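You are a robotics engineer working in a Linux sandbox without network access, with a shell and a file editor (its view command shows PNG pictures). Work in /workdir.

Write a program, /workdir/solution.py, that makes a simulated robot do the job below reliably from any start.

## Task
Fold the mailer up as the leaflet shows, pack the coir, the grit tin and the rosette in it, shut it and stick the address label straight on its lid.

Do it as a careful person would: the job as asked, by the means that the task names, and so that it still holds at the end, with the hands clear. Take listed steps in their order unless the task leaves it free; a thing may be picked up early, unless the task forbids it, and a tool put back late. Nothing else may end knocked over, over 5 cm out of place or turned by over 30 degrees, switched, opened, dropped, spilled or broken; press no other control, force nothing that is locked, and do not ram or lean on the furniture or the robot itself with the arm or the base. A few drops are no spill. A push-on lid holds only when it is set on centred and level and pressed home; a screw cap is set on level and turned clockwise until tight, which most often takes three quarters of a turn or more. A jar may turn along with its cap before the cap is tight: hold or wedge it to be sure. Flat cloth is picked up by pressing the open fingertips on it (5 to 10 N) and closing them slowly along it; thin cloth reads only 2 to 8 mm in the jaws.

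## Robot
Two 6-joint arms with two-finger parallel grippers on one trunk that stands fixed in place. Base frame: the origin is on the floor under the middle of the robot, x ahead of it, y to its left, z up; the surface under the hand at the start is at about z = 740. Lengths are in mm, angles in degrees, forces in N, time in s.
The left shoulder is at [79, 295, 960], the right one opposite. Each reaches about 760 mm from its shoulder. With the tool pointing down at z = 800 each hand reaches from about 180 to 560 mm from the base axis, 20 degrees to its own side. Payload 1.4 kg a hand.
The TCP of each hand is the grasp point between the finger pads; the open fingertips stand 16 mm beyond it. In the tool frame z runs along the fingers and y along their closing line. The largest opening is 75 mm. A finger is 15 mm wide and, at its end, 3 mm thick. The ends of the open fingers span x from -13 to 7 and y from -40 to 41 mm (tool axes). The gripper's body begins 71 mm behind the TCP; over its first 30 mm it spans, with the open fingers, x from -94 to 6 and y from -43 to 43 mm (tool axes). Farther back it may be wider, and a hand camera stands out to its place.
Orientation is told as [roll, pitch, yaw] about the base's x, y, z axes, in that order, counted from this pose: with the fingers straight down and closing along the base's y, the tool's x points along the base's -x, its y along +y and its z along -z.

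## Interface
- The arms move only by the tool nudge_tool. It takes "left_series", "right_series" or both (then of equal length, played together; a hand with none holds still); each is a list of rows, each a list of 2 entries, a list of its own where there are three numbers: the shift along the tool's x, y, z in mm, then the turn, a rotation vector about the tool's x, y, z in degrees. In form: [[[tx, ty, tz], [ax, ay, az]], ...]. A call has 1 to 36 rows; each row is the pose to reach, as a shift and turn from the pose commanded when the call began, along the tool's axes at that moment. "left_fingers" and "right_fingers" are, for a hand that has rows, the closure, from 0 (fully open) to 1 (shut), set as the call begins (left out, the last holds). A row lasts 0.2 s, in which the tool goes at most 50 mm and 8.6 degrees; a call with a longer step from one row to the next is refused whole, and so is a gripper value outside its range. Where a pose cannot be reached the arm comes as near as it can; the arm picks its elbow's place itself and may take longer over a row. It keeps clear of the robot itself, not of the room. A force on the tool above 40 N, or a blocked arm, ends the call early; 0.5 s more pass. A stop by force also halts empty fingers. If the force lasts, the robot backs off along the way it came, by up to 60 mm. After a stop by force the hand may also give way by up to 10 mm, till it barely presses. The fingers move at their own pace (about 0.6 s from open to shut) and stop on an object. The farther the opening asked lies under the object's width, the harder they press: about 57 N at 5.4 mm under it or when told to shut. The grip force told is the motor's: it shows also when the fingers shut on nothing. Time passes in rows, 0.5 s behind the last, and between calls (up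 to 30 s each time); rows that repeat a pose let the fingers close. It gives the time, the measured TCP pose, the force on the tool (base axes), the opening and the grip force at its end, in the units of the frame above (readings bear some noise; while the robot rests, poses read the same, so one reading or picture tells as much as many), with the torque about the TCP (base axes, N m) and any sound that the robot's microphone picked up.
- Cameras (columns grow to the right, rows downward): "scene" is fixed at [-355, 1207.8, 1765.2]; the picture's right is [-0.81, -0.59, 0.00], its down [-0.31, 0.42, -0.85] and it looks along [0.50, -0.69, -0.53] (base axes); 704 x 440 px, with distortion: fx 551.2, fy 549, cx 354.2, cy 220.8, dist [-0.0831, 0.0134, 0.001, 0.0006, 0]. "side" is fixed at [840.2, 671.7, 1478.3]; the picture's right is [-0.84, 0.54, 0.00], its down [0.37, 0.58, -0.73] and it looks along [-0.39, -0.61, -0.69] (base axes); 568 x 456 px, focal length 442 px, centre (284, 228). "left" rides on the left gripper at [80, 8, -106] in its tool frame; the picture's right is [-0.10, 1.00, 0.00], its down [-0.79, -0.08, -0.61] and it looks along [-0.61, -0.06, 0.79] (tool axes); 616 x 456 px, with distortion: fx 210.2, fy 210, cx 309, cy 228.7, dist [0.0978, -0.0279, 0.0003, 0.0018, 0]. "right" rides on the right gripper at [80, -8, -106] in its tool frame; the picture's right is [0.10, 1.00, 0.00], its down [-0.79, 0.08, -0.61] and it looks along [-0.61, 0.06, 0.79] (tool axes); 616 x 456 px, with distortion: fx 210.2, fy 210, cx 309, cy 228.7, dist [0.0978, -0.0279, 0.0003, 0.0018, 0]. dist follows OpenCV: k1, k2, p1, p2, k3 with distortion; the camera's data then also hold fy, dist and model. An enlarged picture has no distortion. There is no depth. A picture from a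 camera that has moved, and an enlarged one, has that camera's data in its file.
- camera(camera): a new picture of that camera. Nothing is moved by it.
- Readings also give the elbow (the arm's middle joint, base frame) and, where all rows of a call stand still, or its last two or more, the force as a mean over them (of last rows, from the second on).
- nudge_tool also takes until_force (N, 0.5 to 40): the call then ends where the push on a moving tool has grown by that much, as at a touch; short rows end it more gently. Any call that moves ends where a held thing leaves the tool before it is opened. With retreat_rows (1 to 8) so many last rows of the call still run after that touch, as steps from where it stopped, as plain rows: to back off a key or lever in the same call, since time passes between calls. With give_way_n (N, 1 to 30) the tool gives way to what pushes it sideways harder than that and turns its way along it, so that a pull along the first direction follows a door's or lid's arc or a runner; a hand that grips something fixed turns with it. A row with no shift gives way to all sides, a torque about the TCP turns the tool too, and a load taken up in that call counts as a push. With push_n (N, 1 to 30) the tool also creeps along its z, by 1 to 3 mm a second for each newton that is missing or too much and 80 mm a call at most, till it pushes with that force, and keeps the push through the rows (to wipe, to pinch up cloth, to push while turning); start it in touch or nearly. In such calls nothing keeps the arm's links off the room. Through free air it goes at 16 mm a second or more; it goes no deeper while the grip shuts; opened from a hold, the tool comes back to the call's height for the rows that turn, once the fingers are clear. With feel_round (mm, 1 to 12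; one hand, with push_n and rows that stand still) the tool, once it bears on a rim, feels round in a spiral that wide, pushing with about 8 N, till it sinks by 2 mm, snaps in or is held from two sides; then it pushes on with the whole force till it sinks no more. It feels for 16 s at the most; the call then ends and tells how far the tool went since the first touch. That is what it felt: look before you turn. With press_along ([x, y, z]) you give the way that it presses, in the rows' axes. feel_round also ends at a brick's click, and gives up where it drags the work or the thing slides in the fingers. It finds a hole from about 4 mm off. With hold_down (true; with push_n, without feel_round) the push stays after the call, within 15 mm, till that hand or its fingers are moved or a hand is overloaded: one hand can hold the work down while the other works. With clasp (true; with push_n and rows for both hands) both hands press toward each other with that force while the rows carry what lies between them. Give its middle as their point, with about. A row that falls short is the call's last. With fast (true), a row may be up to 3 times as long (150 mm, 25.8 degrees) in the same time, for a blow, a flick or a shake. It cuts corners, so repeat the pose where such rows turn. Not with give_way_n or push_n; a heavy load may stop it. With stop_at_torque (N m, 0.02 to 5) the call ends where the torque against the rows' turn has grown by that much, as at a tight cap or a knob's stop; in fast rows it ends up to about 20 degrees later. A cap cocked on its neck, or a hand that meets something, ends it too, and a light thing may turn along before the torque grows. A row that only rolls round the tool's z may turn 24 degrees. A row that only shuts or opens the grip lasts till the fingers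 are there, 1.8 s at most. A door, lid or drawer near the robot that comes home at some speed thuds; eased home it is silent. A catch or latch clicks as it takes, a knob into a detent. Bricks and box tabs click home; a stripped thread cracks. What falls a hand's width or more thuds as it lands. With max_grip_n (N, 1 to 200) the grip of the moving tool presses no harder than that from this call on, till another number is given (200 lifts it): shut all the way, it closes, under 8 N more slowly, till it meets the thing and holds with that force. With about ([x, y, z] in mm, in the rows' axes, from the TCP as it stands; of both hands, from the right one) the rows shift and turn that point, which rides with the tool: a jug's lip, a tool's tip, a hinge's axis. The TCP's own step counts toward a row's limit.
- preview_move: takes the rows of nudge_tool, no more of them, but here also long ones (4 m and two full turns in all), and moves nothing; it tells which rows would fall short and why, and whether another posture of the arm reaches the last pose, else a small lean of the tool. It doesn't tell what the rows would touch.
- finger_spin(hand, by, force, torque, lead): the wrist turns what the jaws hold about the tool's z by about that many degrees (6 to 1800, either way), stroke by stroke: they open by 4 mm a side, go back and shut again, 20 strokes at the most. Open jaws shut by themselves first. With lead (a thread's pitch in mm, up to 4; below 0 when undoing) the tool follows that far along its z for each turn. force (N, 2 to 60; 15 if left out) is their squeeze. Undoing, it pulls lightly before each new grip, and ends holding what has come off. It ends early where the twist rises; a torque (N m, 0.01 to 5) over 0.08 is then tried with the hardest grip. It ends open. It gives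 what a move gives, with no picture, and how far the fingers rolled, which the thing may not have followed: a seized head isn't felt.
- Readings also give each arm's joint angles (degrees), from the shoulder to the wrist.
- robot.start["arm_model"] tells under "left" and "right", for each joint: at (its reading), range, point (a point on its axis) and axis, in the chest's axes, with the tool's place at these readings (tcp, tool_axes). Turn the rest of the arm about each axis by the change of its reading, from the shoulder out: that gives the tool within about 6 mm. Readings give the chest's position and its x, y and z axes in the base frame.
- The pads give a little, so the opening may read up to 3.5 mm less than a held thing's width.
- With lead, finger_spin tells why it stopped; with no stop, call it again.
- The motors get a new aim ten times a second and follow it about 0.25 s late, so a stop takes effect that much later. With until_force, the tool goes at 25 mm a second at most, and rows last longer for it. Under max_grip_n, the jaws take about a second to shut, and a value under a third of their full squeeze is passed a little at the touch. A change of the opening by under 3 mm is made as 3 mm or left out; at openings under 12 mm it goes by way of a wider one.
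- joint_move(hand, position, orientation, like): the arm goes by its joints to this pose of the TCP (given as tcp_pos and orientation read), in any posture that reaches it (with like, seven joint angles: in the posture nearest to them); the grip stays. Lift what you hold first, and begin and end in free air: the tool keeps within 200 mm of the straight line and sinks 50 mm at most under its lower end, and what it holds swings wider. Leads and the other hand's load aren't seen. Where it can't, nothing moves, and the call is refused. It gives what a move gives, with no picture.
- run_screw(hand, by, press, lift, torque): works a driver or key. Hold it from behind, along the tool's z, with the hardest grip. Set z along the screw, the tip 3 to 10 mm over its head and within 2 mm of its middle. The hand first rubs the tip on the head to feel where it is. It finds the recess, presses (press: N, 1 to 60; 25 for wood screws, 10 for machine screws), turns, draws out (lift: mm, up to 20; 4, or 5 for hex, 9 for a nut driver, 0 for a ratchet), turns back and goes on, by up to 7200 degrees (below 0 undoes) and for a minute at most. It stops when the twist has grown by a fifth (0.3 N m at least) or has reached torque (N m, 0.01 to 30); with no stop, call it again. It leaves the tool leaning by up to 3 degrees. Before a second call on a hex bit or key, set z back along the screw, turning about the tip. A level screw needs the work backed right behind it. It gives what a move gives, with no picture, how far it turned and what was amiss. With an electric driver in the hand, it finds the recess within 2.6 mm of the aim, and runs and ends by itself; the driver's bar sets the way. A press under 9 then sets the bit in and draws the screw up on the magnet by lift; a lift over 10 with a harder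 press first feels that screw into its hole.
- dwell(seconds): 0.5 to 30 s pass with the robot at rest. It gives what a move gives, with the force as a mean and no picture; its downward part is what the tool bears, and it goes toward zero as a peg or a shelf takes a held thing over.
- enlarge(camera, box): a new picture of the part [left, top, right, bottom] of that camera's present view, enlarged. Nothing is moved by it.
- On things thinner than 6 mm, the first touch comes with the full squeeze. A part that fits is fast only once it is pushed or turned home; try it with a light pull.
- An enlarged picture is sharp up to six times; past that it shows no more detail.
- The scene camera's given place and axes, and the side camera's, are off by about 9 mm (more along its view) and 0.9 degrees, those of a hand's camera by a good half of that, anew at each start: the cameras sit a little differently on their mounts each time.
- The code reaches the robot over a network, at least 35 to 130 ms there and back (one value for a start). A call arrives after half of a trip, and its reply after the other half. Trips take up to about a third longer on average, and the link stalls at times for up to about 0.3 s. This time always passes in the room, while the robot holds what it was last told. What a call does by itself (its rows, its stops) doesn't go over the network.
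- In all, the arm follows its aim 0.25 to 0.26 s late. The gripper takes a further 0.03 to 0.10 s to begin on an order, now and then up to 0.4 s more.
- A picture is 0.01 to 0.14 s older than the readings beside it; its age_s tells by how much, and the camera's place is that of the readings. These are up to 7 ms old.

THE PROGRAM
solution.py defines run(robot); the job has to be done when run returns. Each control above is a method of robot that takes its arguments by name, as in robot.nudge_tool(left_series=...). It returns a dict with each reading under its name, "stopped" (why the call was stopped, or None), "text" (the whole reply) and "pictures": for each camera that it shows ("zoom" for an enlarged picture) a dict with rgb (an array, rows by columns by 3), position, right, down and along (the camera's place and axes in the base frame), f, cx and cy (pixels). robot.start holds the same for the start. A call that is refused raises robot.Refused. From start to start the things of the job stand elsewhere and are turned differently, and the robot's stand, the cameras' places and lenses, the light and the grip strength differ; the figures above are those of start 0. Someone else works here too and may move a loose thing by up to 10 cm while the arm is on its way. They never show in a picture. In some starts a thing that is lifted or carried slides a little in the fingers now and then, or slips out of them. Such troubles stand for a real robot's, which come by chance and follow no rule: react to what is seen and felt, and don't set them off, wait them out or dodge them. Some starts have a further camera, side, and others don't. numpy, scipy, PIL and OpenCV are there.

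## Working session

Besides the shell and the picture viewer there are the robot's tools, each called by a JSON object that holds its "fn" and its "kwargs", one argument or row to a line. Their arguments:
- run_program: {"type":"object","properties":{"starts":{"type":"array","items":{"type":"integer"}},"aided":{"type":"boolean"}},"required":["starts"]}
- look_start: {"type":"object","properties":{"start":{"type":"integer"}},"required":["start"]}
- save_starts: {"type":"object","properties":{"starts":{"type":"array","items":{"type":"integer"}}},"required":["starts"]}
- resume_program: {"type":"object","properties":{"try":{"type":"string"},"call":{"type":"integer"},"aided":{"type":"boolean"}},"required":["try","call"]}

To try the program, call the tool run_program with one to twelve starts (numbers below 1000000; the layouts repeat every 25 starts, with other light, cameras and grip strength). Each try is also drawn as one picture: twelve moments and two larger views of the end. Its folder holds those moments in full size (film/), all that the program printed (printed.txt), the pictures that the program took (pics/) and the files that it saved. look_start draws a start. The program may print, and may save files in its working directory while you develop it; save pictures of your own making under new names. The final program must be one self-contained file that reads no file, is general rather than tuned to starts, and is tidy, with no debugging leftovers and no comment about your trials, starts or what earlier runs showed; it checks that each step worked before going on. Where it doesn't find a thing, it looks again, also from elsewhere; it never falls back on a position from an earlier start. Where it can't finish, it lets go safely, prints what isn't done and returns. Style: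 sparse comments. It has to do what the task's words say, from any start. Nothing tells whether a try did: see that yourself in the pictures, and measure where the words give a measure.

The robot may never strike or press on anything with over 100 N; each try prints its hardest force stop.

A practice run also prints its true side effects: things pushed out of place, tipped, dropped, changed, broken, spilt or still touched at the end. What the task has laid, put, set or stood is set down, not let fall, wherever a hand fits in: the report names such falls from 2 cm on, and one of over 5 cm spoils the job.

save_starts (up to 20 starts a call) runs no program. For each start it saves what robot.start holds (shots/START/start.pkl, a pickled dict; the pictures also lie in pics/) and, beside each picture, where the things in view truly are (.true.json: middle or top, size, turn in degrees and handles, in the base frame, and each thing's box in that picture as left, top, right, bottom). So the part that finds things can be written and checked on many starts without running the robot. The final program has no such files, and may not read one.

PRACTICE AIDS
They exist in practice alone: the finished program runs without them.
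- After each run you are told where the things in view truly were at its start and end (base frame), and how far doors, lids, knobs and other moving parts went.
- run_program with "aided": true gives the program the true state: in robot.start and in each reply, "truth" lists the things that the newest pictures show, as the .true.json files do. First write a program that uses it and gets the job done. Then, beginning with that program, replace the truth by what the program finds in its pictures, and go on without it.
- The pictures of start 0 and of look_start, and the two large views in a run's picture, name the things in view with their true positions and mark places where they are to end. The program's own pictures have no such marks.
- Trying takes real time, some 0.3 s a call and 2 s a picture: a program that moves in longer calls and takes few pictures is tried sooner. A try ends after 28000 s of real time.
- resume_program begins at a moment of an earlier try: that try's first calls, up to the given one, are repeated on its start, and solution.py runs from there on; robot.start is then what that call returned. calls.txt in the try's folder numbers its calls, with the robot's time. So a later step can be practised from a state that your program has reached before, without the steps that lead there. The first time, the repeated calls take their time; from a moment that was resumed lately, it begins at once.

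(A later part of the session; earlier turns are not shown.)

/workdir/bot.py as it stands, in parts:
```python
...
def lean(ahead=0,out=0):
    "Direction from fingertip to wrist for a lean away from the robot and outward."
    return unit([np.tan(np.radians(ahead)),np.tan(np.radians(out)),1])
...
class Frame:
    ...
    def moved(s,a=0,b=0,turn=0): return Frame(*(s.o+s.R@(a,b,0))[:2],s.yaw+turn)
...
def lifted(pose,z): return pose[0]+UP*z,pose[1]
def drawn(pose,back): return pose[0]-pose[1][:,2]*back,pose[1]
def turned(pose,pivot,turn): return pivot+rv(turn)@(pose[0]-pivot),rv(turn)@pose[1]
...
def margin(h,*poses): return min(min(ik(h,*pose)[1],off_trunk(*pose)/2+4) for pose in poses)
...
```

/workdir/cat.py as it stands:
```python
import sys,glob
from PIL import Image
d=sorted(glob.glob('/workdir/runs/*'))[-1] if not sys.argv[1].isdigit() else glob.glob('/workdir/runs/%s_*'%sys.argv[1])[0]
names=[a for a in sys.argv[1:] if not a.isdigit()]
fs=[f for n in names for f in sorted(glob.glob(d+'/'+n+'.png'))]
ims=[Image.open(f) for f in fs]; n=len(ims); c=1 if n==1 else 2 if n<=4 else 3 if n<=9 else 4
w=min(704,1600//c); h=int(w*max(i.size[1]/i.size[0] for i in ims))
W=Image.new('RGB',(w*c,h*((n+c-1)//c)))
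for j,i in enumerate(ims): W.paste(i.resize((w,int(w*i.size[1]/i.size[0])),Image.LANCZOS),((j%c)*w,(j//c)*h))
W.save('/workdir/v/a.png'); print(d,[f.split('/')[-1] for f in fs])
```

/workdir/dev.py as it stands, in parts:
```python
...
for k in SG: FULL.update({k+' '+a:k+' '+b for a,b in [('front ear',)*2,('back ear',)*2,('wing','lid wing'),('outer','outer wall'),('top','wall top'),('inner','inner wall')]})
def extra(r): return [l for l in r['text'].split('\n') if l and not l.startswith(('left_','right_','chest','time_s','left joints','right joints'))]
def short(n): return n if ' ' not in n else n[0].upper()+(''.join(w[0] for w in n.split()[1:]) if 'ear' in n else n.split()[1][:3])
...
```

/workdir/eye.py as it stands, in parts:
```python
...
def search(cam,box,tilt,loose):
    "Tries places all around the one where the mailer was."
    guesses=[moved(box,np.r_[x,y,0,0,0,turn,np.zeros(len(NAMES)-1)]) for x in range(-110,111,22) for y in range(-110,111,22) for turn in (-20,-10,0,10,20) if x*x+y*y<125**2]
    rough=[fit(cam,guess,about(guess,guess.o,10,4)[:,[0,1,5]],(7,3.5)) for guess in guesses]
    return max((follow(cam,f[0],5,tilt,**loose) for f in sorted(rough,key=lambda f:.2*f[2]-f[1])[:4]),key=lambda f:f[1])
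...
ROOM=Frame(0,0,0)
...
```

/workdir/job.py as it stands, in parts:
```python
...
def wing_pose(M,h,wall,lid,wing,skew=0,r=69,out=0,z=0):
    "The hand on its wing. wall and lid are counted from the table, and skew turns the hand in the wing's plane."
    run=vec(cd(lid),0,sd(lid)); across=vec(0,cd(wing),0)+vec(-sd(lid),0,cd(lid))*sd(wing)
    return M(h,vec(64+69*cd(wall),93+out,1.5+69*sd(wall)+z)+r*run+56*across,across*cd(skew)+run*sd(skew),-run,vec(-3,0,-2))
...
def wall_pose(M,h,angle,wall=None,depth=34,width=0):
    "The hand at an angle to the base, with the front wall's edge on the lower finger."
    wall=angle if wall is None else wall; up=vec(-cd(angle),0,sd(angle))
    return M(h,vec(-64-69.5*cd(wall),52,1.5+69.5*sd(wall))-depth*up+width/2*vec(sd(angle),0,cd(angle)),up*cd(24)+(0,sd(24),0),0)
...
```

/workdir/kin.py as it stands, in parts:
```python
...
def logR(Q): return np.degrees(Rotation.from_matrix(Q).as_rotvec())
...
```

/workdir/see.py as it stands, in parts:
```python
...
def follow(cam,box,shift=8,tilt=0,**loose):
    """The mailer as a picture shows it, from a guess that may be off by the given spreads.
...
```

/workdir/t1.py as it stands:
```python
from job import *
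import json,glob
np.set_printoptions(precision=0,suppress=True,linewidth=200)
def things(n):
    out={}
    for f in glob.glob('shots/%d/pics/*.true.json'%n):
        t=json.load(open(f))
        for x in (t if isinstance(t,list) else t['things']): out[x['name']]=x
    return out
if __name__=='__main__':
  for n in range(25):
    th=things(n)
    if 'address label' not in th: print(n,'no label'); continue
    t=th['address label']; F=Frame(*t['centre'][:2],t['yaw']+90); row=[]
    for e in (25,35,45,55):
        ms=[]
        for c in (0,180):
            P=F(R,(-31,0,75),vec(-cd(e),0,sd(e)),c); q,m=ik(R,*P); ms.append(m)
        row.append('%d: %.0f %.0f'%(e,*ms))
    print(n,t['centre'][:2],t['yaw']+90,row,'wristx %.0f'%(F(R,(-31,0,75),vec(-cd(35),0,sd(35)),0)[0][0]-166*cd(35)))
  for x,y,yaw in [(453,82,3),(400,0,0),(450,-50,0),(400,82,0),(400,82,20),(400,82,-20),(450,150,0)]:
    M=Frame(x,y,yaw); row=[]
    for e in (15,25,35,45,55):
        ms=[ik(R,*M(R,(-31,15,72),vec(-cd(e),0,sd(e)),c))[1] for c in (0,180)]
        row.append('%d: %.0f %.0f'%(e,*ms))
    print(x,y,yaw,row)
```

```bash
cd /workdir; sed -n '/== crease_back/,$p' runs/172_start2/log.txt | cut -c1-200 | tail -n +9; echo; sed -n '/== crease_back/,$p' runs/172_start11/log.txt | cut -c1-200 | tail -n +9 | head -40; echo; tail -22 runs/172_start4/log.txt | cut -c1-200
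```

```text
125 crease_back:114 go L -24 140 77 F -19 11 10 w3.5 lid=-53 Lbe=-79 Lwin=-1 !! head pan, tilt: [-6.6, 59.1]
126 crease_back:115 go L -36 139 76 F -4 7 1 w2.2 R 9 50 58 F -1 0 -3 w0 back=158 lid=-27 Lbe=-71 Lwin=-4 Rbe=-71 !! head pan, tilt: [-6.6, 59.1]
127 crease_back:115 go R 87 224 129 F -1 0 -2 w0 Lbe=-65 Rbe=-65 !! head pan, tilt: [-6.6, 59.1]
128 crease_back:116 go L 18 142 120 F -6 5 7 w2.2 lid=-40 Lbe=-43 Lwin=19 Lout=3 Rbe=-43 Rinn=-3 x=432 yaw=-10 tilt=3 !! head pan, tilt: [-6.6, 59.1]
129 approach:65 trav R -62 228 170 F 6 -1 1 w74.8 back=123 Lfe=3 y=-39 !! head pan, tilt: [-6.6, 59.1]
130 crease_back:117 LOOK R q0.45 err -1 -2 r0.1 t1 back=123/123 lid=-42/-42 Lwin=18/20
== raise_front /130 t=211
[410. -10. 740.] 20 -15.600000000000001
131 raise_front:140 go L 80 122 209 F -2 1 -3 w2.2 back=78 lid=-22 Lwin=-0 Lout=0 x=449 y=-30 yaw=33 tilt=16 !! head pan, tilt: [-6.6, 59.1]
132 raise_front:142 trav R -124 163 170 F -7 -5 -2 w74.8 !! head pan, tilt: [-6.6, 59.1]
133 raise_front:142 LOOK R q0.21 err -7 9 r-3.6 t15 back=89/78 lid=-16/-22 Lwin=5/-0
134 take_front:133 trav R -115 49 70 F 0 1 1 w74.8 !! head pan, tilt: [-6.6, 59.1]
135 take_front:133 sett R -111 49 73 F -3 0 1 w74.8 !! head pan, tilt: [-6.6, 59.1]
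136 take_front:133 go R -112 49 34 F 1 1 -3 w74.8 !! head pan, tilt: [-6.6, 59.1]
137 take_front:134 insi R -101 49 20 F -10 4 14 w44.6 lid=-35 Lwin=13 x=470 y=-34 yaw=22 tilt=26 !! head pan, tilt: [-6.6, 59.1]
138 take_front:134 insi R -109 36 32 F 3 0 -4 w23.5 lid=-26 Lwin=-1 x=462 y=-29 yaw=35 tilt=17 !! head pan, tilt: [-6.6, 59.1]
139 take_front:134 insi R -99 41 55 F 1 -1 -4 w0 !! head pan, tilt: [-6.6, 59.1]
140 raise_front:144 jaws R -99 40 55 F 0 -1 -4 w75.1 !! head pan, tilt: [-6.6, 59.1]
141 raise_front:144 leav R -139 82 99 F 0 -2 -2 w75.1 !! head pan, tilt: [-6.6, 59.1]
142 raise_front:142 trav R -73 186 162 F -6 -5 -2 w75.1 Rinn=0 !! right ..(row 14: joint 4 at its end (1 is at the shoulder); short by 5.0 mm and 2.0 degrees) !! head pan, tilt: [-6.6, 59.1]
143 raise_front:142 trav R -77 185 161 F -8 -6 -2 w75.1 !! right ..(row 1: joint 4 at its end (1 is at the shoulder); short by 4.0 mm and 3.0 degrees) !! head pan, tilt: [-6.6, 59.1]
144 raise_front:142 trav R -77 185 160 F -8 -6 -1 w75.1 !! right ..(row 1: joint 4 at its end (1 is at the shoulder); short by 9.0 mm and 6.0 degrees) !! head pan, tilt: [-6.6, 59.1]
145 raise_front:142 trav R -79 185 159 F 5 3 2 w75.1 !! right ..(row 1: joint 4 at its end (1 is at the shoulder); short by 5.0 mm and 4.0 degrees) !! head pan, tilt: [-6.6, 59.1]
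146 raise_front:142 trav R -81 185 159 F -1 -2 -1 w75.1 !! right ..(row 1: joint 4 at its end (1 is at the shoulder); short by 13.0 mm and 6.0 degrees) !! head pan, tilt: [-6.6, 59.1]
FAILED a hand did not get through: out of reach
  ALL back 78 | lid -26 | left back ear -43 | right back ear -43 | M [459.6 -28.6] 35

127 crease_back:114 go L -17 148 81 F -8 6 10 w3.6 back=164 lid=-49 Lbe=-79 Lwin=-12 Rbe=-79
128 crease_back:115 go L -41 150 74 F -3 10 0 w2 R 11 42 59 F -8 7 1 w0 back=158 lid=-28 Lbe=-72 Lwin=2 Rbe=-72
129 crease_back:115 go R 96 216 123 F 7 -4 0 w0 Lbe=-68 Rbe=-68
130 crease_back:116 go L 8 158 113 F -7 2 7 w2 Lbe=-42 Lwin=21 Lout=7 Rbe=-42 Rtop=-6 Rinn=-5 x=416 yaw=-11 tilt=7
131 approach:65 trav R -51 225 165 F 4 -1 1 w74.9 lid=-48 Lfe=6
132 crease_back:117 LOOK R q0.23 err -23 3 r-0.0 t0 back=110/158? lid=-28/-48 Lfe=-1/6 Lwin=17/21
== raise_front /132 t=206
[410.  60. 740.] 12 -16.2
133 raise_front:140 go L 70 137 196 F -9 2 -2 w2 back=81 lid=-25 Lwin=14 Lout=0 x=439 y=42 yaw=13 tilt=13
134 raise_front:142 trav R -81 194 167 F -7 -1 -2 w74.9 Rtop=-1 Rinn=-1
135 raise_front:142 LOOK R q0.23 err -20 -4 r2.6 t5 back=87/81? lid=-29/-25 Lwin=11/14
136 take_front:133 trav R -124 35 62 F -1 1 4 w74.9 Lfe=1 Lwin=9 x=444 yaw=20 tilt=11
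137 take_front:133 sett R -119 34 69 F 0 0 -6 w74.9
138 take_front:133 sett R -123 35 65 F 0 0 -1 w74.9
139 take_front:133 go R -129 38 29 F -8 1 5 w74.8 !! stopped in row 6 (right hand): the force on the tool passed its limit at 45 N (the readings are from after the
140 take_front:134 insi R -120 40 19 F -7 2 9 w44.7 !! stopped in row 3 (right hand): the force on the tool passed its limit at 48 N (the readings are from after the
141 take_front:134 insi R -121 31 21 F -1 0 -5 w23.7 Lwin=6 Rout=2 x=454 yaw=23
142 take_front:134 insi R -127 35 53 F -2 -1 -3 w3.9 front=11 lid=-30 Rout=8 x=469 y=61 yaw=27 tilt=14
143 raise_front:145 jaws L 63 116 193 F -2 1 -1 w35.8 lid=-27 Lwin=4 Rout=13
144 raise_front:145 go L 73 145 221 F -3 1 -2 w35.8 back=103
145 raise_front:147 go R -179 61 39 F -1 0 0 w0 front=0 Rout=-0 x=556 yaw=8 tilt=0 !! stopped in row 10 (right hand): the held thing left the tool; the commanded pose is now the measured one
146 raise_front:149 jaws R -179 61 39 F -1 0 0 w49.6
147 raise_front:149 leav R -183 94 111 F 0 -1 -4 w49.6
148 raise_front:149 trav R -154 224 171 F -8 0 -1 w49.6
149 approach:65 trav L -191 215 158 F 6 1 2 w0
150 approach:65 trav L -191 208 165 F 1 2 -4 w0
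151 raise_front:150 LOOK L q0.13 err -84 -15 r9.1 t0 front=48/0? back=86/103? lid=-19/-27? Lwin=9/3?
152 approach:65 trav L -47 222 163 F -9 -1 -2 w0
153 approach:65 trav L -53 215 166 F 6 0 0 w0
154 raise_front:150 LOOK L q0.52 err -1 -4 r-0.5 t0 front=1/0? back=87/103? lid=-26/-27? Lwin=10/3
155 take_front:133 trav R -115 54 55 F 0 1 3 w74.6 back=87
156 take_front:133 sett R -109 54 58 F -6 2 2 w74.6
157 take_front:133 sett R -109 54 58 F -1 0 1 w74.6
158 take_front:133 go R -113 56 30 F 6 -2 -4 w74.6
159 take_front:134 insi R -109 58 19 F 4 -3 -3 w44.5 x=565 y=68 !! stopped in row 3 (right hand): the force on the tool passed its limit at 40 N (the readings are from after the
160 take_front:134 insi R -112 63 13 F -5 2 2 w23.5
161 take_front:134 insi R -97 65 27 F 0 -1 -4 w0 Rbe=-28
162 raise_front:149 jaws R -97 65 28 F 2 -2 -4 w50
163 raise_front:149 leav R -129 96 96 F 4 -2 -2 w50
164 raise_front:149 trav R -73 229 165 F 10 1 1 w50

gauge [-3.1  8.3] 1.8
27 scout:80 trav L 104 221 194 F -6 -1 -2 w0 x=324 y=151 yaw=9
28 SPY coir None
28 SPY grit tin None
28 SPY rosette err [-0.1  1.5]  [424.0, 438.0, 766.0] 0
29 scout:80 trav L 141 125 194 F -8 2 -2 w0
30 SPY coir None
30 SPY grit tin None
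31 scout:80 trav L 95 326 191 F 6 3 1 w0
32 SPY coir None
32 SPY grit tin None
33 scout:80 trav L 41 221 194 F -7 -1 -2 w0
34 SPY coir None
34 SPY grit tin err [0.1 2.2]  [343.0, 457.0, 760.0] 0
35 scout:80 trav L 105 -9 200 F -8 4 -2 w0
36 SPY coir None
37 scout:80 trav L 173 244 198 F -1 -1 1 w0
38 SPY coir None
39 scout:80 trav L 10 65 196 F -6 3 -2 w0
40 SPY coir None
FAILED not found: coir
  ALL  | M [323.9 151.3] 9
```

```bash
cd /workdir; sed -i "s/'left joints','right joints'/'left joints','right joints','head pan'/" dev.py; cat > t19.py <<'E'
from job import *
h,o=L,R
def tipped(M,phi):
    F=M.moved(); F.o,F.R=turned((M.o,M.R),M.o+64*M.R[:,0],M.R[:,1]*phi); return F
for phi,sag in ((14,8),):
 for skew in (10,16,24,32):
  print('phi',phi,'skew',skew)
  for y in (-50,10,100):
   for yaw in (0,6,12,18):
    out=[]
    for x in (340,360,380,400):
        M=Frame(x,y,yaw); F=tipped(M,phi); g=wing_pose(M,h,88-phi-sag/2,67-phi-sag,4,skew,66,z=5)
        out.append('%3.0f/%3.0f'%(margin(h,g,drawn(g,42)),margin(o,lifted(wall_pose(F,o,60,0,0,56),40),wall_pose(F,o,60,0,34,58),wall_pose(F,o,60),wall_pose(M,o,97))))
    print(y,yaw,*out,sep='\t')
E
python3 t19.py; for d in runs/172_*; do echo $d; sed -n '/== raise_front/,/== first_ears/p' $d/log.txt | cut -c1-150 | sed -n '2,5p;9,11p'; done
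```

```text
phi 14 skew 10
-50	0	  8/ 11	  8/ 21	  1/ 26	-12/ 29
-50	6	  8/ 12	  8/ 22	  8/ 26	  8/ 29
-50	12	  9/ 13	  9/ 23	  9/ 27	  9/ 31
-50	18	 11/ 16	 11/ 24	 11/ 28	 11/ 33
10	0	-21/ 11	-31/ 21	-36/ 31	-36/ 39
10	6	  0/ 12	 -3/ 22	 -7/ 32	-14/ 38
10	12	  8/ 13	  8/ 23	  8/ 33	  8/ 39
10	18	  8/ 16	  8/ 26	  8/ 36	  8/ 40
100	0	-53/ 11	-52/ 21	-52/ 31	-51/ 41
100	6	-33/ 12	-42/ 22	-49/ 32	-48/ 42
100	12	-20/ 13	-24/ 23	-28/ 33	-37/ 43
100	18	 -9/ 16	-10/ 26	-11/ 36	-13/ 40
phi 14 skew 16
-50	0	  1/ 11	 -7/ 21	-19/ 26	-19/ 29
-50	6	 12/ 12	 12/ 22	 12/ 26	 11/ 29
-50	12	 12/ 13	 12/ 23	 12/ 27	 12/ 31
-50	18	 13/ 16	 13/ 24	 13/ 28	 13/ 33
10	0	-24/ 11	-36/ 21	-35/ 31	-35/ 39
10	6	 -4/ 12	 -9/ 22	-15/ 32	-27/ 38
10	12	 12/ 13	 11/ 23	  9/ 33	  6/ 39
10	18	 12/ 16	 12/ 26	 12/ 36	 12/ 40
100	0	-49/ 11	-49/ 21	-48/ 31	-47/ 41
100	6	-33/ 12	-46/ 22	-45/ 32	-44/ 42
100	12	-19/ 13	-24/ 23	-30/ 33	-40/ 43
100	18	 -8/ 16	-10/ 26	-12/ 36	-15/ 40
phi 14 skew 24
-50	0	-15/ 11	-24/ 21	-24/ 26	-27/ 29
-50	6	  9/ 12	  4/ 22	 -4/ 26	-16/ 29
-50	12	 17/ 13	 17/ 23	 17/ 27	 17/ 31
-50	18	 17/ 16	 17/ 24	 17/ 28	 17/ 33
10	0	-36/ 11	-35/ 21	-35/ 31	-35/ 39
10	6	-11/ 12	-18/ 22	-30/ 32	-29/ 38
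10	12	  5/ 13	  2/ 23	 -3/ 33	 -9/ 39
10	18	 18/ 16	 18/ 26	 16/ 36	 13/ 40
100	0	-46/ 11	-45/ 21	-45/ 31	-44/ 41
100	6	-40/ 12	-43/ 22	-43/ 32	-42/ 42
100	12	-21/ 13	-27/ 23	-40/ 33	-39/ 43
100	18	-10/ 16	-12/ 26	-16/ 36	-22/ 40
phi 14 skew 32
-50	0	-27/ 11	-27/ 21	-28/ 26	-38/ 29
-50	6	 -4/ 12	-14/ 22	-22/ 26	-22/ 29
-50	12	 14/ 13	 10/ 23	  4/ 27	 -5/ 31
-50	18	 23/ 16	 23/ 24	 23/ 28	 19/ 33
10	0	-36/ 11	-35/ 21	-35/ 31	-41/ 39
10	6	-19/ 12	-32/ 22	-31/ 32	-31/ 38
10	12	 -3/ 13	 -7/ 23	-14/ 33	-27/ 39
10	18	 11/ 16	  8/ 26	  4/ 36	 -0/ 40
100	0	-44/ 11	-44/ 21	-43/ 31	-49/ 41
100	6	-42/ 12	-42/ 22	-41/ 32	-40/ 42
100	12	-25/ 13	-36/ 23	-39/ 33	-38/ 43
100	18	-12/ 16	-16/ 26	-22/ 36	-35/ 40
runs/172_start0
[395.  60. 740.] 8 -9.526858014258082
114 raise_front:140 go L 83 113 207 F 1 1 -4 w2 back=85 lid=-24 Lwin=4 x=414 y=43 yaw=16 tilt=12
115 raise_front:142 trav R -101 188 171 F -6 -1 -2 w74.9
116 raise_front:142 LOOK R q0.46 err 0 -1 r-0.1 t1 back=84/85 lid=-23/-24 Lwin=4/4
120 take_front:133 go R -106 52 33 F -4 1 4 w74.9
121 take_front:134 insi R -103 49 20 F -3 0 4 w45 Rout=2 x=419 y=45
122 take_front:134 insi R -113 53 39 F 2 -2 -3 w22.7 front=8 Lwin=1 Rtop=2 x=425 y=55 yaw=20 tilt=14 !! stopped in row 3 (right hand): the held thing 
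runs/172_start11
[410.  60. 740.] 12 -16.2
133 raise_front:140 go L 70 137 196 F -9 2 -2 w2 back=81 lid=-25 Lwin=14 Lout=0 x=439 y=42 yaw=13 tilt=13
134 raise_front:142 trav R -81 194 167 F -7 -1 -2 w74.9 Rtop=-1 Rinn=-1
135 raise_front:142 LOOK R q0.23 err -20 -4 r2.6 t5 back=87/81? lid=-29/-25 Lwin=11/14
139 take_front:133 go R -129 38 29 F -8 1 5 w74.8 !! stopped in row 6 (right hand): the force on the tool passed its limit at 45 N (the readings are f
140 take_front:134 insi R -120 40 19 F -7 2 9 w44.7 !! stopped in row 3 (right hand): the force on the tool passed its limit at 48 N (the readings are
141 take_front:134 insi R -121 31 21 F -1 0 -5 w23.7 Lwin=6 Rout=2 x=454 yaw=23
runs/172_start2
[410. -10. 740.] 20 -15.600000000000001
131 raise_front:140 go L 80 122 209 F -2 1 -3 w2.2 back=78 lid=-22 Lwin=-0 Lout=0 x=449 y=-30 yaw=33 tilt=16 !! head pan, tilt: [-6.6, 59.1]
132 raise_front:142 trav R -124 163 170 F -7 -5 -2 w74.8 !! head pan, tilt: [-6.6, 59.1]
133 raise_front:142 LOOK R q0.21 err -7 9 r-3.6 t15 back=89/78 lid=-16/-22 Lwin=5/-0
137 take_front:134 insi R -101 49 20 F -10 4 14 w44.6 lid=-35 Lwin=13 x=470 y=-34 yaw=22 tilt=26 !! head pan, tilt: [-6.6, 59.1]
138 take_front:134 insi R -109 36 32 F 3 0 -4 w23.5 lid=-26 Lwin=-1 x=462 y=-29 yaw=35 tilt=17 !! head pan, tilt: [-6.6, 59.1]
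139 take_front:134 insi R -99 41 55 F 1 -1 -4 w0 !! head pan, tilt: [-6.6, 59.1]
runs/172_start20
[395. -30. 740.] 8 -16.0
115 raise_front:140 go L 79 119 219 F -6 3 -1 w2 back=83 Lwin=2 y=-38 yaw=17 tilt=15
116 raise_front:142 trav R -110 194 169 F 5 4 0 w74.2
117 raise_front:142 LOOK R q0.46 err 0 2 r-0.0 t0 back=82/83 lid=-23/-23 Lwin=1/2
121 take_front:133 go R -109 47 33 F 0 0 2 w74.2
122 take_front:134 insi R -105 43 19 F -12 7 21 w45.2 x=423 y=-36
123 take_front:134 insi R -113 47 39 F 1 -1 -4 w24.8 front=3 lid=-26 Lwin=0 Rtop=2 x=433 y=-26 yaw=21 !! stopped in row 3 (right hand): the held thing
runs/172_start24
[395. -60. 740.] -8 -1.2073301984858347
147 raise_front:140 go R 79 113 205 F 0 0 -4 w2.1 back=85 lid=-24 x=416 y=-40 yaw=-17 tilt=13
148 raise_front:142 trav L -106 182 174 F -5 0 -1 w74.8
149 raise_front:142 LOOK L q0.48 err 1 2 r0.2 t1 back=84/85 lid=-23/-24 Rwin=5/3
153 take_front:134 insi L -102 50 22 F -3 0 4 w44.7 x=420
154 take_front:134 insi L -111 51 39 F 2 -1 -5 w24.1 front=4 lid=-27 Ltop=2 Rwin=1 x=428 y=-49 yaw=-20
155 take_front:134 insi L -107 60 65 F -2 0 -3 w7.1 front=29 lid=-30 Lout=7 x=439 y=-58 tilt=16
runs/172_start3
[410.  30. 740.] 8 -22.0
126 raise_front:140 go L 79 120 210 F -6 2 -3 w2.1 back=81 lid=-22 Lwin=2 x=444 y=3 yaw=19 tilt=14
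127 raise_front:142 trav R -117 170 171 F -6 -1 -2 w75
128 raise_front:142 LOOK R q0.22 err -6 24 r0.0 t4 back=87/81 lid=-29/-22 Lwin=10/2
132 take_front:134 insi R -107 43 20 F -6 1 9 w44.9 x=448 y=5 !! stopped in row 3 (right hand): the force on the tool passed its limit at 44 N (the re
133 take_front:134 insi R -117 44 32 F 2 -1 -5 w22.6 front=5 Lwin=-2 x=454 y=12 yaw=23 tilt=12 !! stopped in row 3 (right hand): the held thing left t
134 take_front:134 insi R -116 45 32 F -1 -1 -3 w22.5 Rout=2
runs/172_start4
runs/172_start8
[410.   0. 740.] 8 -25.0
113 raise_front:140 go L 80 115 211 F -8 3 -3 w2 back=83 lid=-23 x=430 y=-18 yaw=16 tilt=14
114 raise_front:142 trav R -99 186 170 F 4 3 0 w74.9
115 raise_front:142 LOOK R q0.55 err 1 1 r0.6 t1 back=82/83 lid=-22/-23 Lwin=4/3
119 take_front:133 go R -105 51 33 F -2 0 5 w74.9
120 take_front:134 insi R -103 45 20 F -9 3 13 w44.9 lid=-25 Lwin=2 x=434 y=-15 yaw=18
121 take_front:134 insi R -112 49 39 F 1 -1 -5 w24.6 front=6 Rtop=2 x=443 y=-6 yaw=20
```

```bash
cd /workdir; cat > t20.py <<'E'
"replay saved looks through follow and search"
import sys,pickle,time
from dev import *
from eye import *
def load(f):
    h,rgb,o,Rm,ff,c,dist,box,shift,tilt,loose,true,fresh=pickle.load(open(f,'rb'))
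    cam=Cam(dict(rgb=rgb,position=o,right=Rm[:,0],down=Rm[:,1],along=Rm[:,2],f=ff[0],fy=ff[1],cx=c[0],cy=c[1],dist=dist))
    return cam,box,shift,tilt,loose,true
def err(box,true): return 'err %s r%s '%((true.R.T@(box.o-true.o)).round(),logR(true.R.T@box.R).round())+' '.join('%s=%.0f/%.0f'%(short(n),box.A[n],true.A[n]) for n in NAMES[1:] if abs(box.A[n]-true.A[n])>5)
if __name__=='__main__':
  for f in sys.argv[1:]:
    cam,box,shift,tilt,loose,true=load(f); print(f,'prior',err(box,true))
    b,q,_=follow(cam,box,shift,tilt,**loose); print(' follow %.2f'%q,err(b,true))
    t=time.time(); b,q,_=search(cam,box,tilt,loose); print(' search %.2f'%q,err(b,true),'%.1fs'%(time.time()-t))
    b,q,_=follow(cam,true,5,tilt,**loose); print(' true %.2f'%q,err(b,true))
E
python3 t20.py runs/172_start2/looks/133.pkl runs/172_start11/looks/135.pkl runs/172_start3/looks/128.pkl runs/172_start11/looks/132.pkl; python3 cat.py 172_start4 'z*' 2>&1 | tail -1; ls runs/172_start4/pics | tail -12
```

```text
runs/172_start2/looks/133.pkl prior err [-18.  36.  20.] r[  0.  11. -14.] back=88/78 Lwin=13/-0
 follow 0.21 err [-7.  9. 18.] r[-0. 15. -4.] back=89/78 lid=-16/-22 Lwin=5/-0
 search 0.50 err [-2.  3.  0.] r[-0.  0.  0.]  26.7s
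 true 0.54 err [-0.  2. -1.] r[ 0. -0.  0.] 
runs/172_start11/looks/135.pkl prior err [-23.  23.  31.] r[ 6.  2. -2.] back=88/81 Lfe=-0/6
 follow 0.23 err [-20.  -4.  35.] r[4. 3. 3.] back=87/81 Lfe=1/6
 search 0.51 err [-1. -0.  1.] r[ -1. -10.  -0.] Lfe=0/6 25.3s
 true 0.53 err [ 0. -1.  1.] r[ -0. -11.  -0.] 
runs/172_start3/looks/128.pkl prior err [-20.  34.  20.] r[  0.   9. -11.] back=88/81 Lwin=13/2
 follow 0.22 err [-6. 24. 10.] r[-0.  4.  0.] back=87/81 lid=-29/-22 Lwin=10/2
 search 0.50 err [-2.  2. -1.] r[-0.  0.  0.]  25.5s
 true 0.54 err [-1.  2. -1.] r[0. 0. 0.] 
runs/172_start11/looks/132.pkl prior err [-34.  -2.  -7.] r[ 4. -2. 10.] back=100/158 lid=-22/-48 Lfe=-1/6 Lwin=12/21 Lout=-1/7 Rtop=-0/-6 Rinn=0/-5
 follow 0.23 err [-23.   3.  -3.] r[-0. -0. -0.] back=110/158 lid=-28/-48 Lfe=-1/6 Rtop=-0/-6 Rinn=0/-5
 search 0.34 err [ 2. -3.  8.] r[-1. -1. -1.] back=130/158 Lfe=-0/6 29.6s
 true 0.34 err [ 2. -2.  5.] r[-2. -1. -1.] back=150/158 lid=-28/-48 Lwin=27/21
/workdir/runs/172_start8 ['zL.png', 'zR.png']
039_left.json
039_left.png
042_left.json
042_left.png
044_left.json
044_left.png
047_left.json
047_left.png
048_left.json
048_left.png
049_right.json
049_right.png
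```

```bash
cd /workdir; python3 - <<'E'
import pickle,glob,numpy as np
from PIL import Image
fs=sorted(glob.glob('runs/172_start4/looks/*c.pkl'))[:6]
ims=[pickle.load(open(f,'rb'))[1] for f in fs]
Image.fromarray(np.vstack([np.hstack(ims[:3]),np.hstack(ims[3:])])).resize((1386,684)).save('v/a.png')
import t1
for n in range(25):
    th=t1.things(n); print(n,*[tuple(int(v) for v in th[k]['centre'][:2]) for k in ('coir','grit tin','rosette','address label')])
E
```

```text
0 (541, 293) (570, 373) (600, 451) (496, -267)
1 (345, 336) (428, 317) (509, 298) (383, -396)
2 (327, 424) (380, 358) (431, 291) (353, -352)
3 (546, 377) (462, 390) (380, 404) (417, -331)
4 (260, 475) (343, 457) (424, 438) (394, -254)
5 (320, 235) (318, 320) (318, 403) (375, -444)
6 (531, 401) (490, 326) (449, 254) (437, -374)
7 (435, 462) (351, 448) (268, 436) (455, -295)
8 (586, 349) (502, 363) (420, 379) (476, -360)
9 (228, 423) (305, 459) (381, 493) (387, -243)
10 (519, 324) (437, 347) (357, 370) (379, -363)
11 (444, 429) (359, 429) (275, 430) (365, -290)
12 (550, 373) (465, 378) (382, 385) (439, -302)
13 (368, 440) (451, 459) (533, 477) (503, -289)
14 (369, 458) (453, 468) (536, 477) (467, -310)
15 (482, 425) (398, 415) (315, 407) (375, -320)
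16 (275, 333) (351, 370) (427, 404) (423, -392)
17 (224, 290) (307, 309) (388, 325) (401, -362)
18 (231, 365) (315, 376) (398, 384) (375, -330)
19 (369, 307) (453, 318) (536, 328) (445, -405)
20 (516, 445) (498, 362) (479, 280) (507, -331)
21 (463, 429) (407, 365) (351, 303) (378, -398)
22 (506, 367) (421, 365) (337, 365) (390, -333)
23 (313, 474) (385, 429) (455, 385) (451, -321)
24 (708, 210) (625, 229) (544, 249) (450, -422)
```

View /workdir/v/a.png

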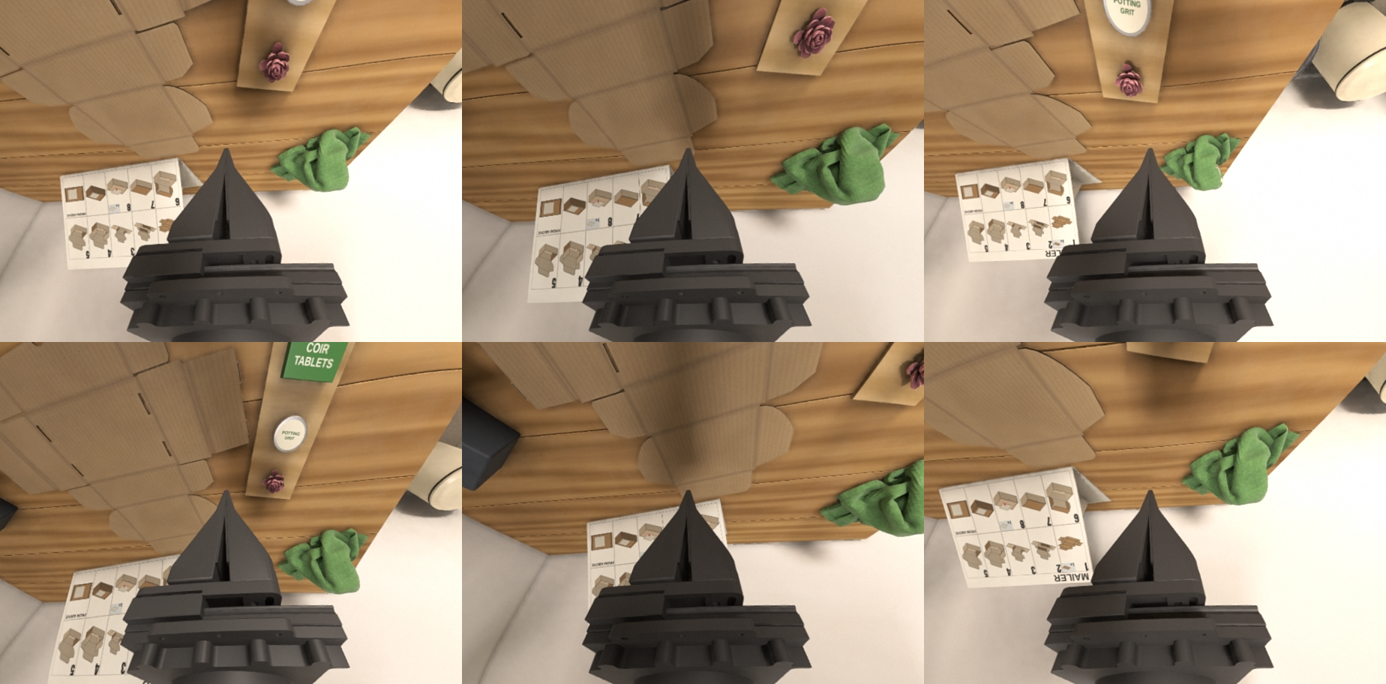

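```bash
cd /workdir; python3 - <<'E'
from job import *
for x,y,z,p in ((280,400,195,-8),(280,400,170,-10),(270,300,170,-10),(260,430,170,-8),(270,380,195,-5),(250,300,195,-5)):
    pose=ROOM(L,(x,y,z),lean(-p,0)); c=pose[0]+pose[1]@(80,8,-106); print(x,y,z,p,ik(L,*pose)[0].round(),round(margin(L,pose)),c.round(),round(c[0]-(c[2]-770)*np.tan(np.radians(3-p))))
E
```

```text
280 400 195 -8 [-19.  10. 102.  75.  93. -19.] 13 [ 219.  408. 1067.] 161
280 400 170 -10 [-19.  13. 105.  71.  93. -18.] 17 [ 223.  408. 1044.] 160
270 300 170 -10 [ -0.   8. 111.  71.  90.  -0.] 17 [ 213.  308. 1044.] 150
260 430 170 -8 [-26.  10. 108.  69.  93. -25.] 19 [ 199.  438. 1042.] 146
270 380 195 -5 [-16.   4. 108.  73.  91. -16.] 15 [ 202.  388. 1063.] 161
250 300 195 -5 [ -0.  -3. 115.  73.  90.  -0.] 15 [ 182.  308. 1063.] 141
```

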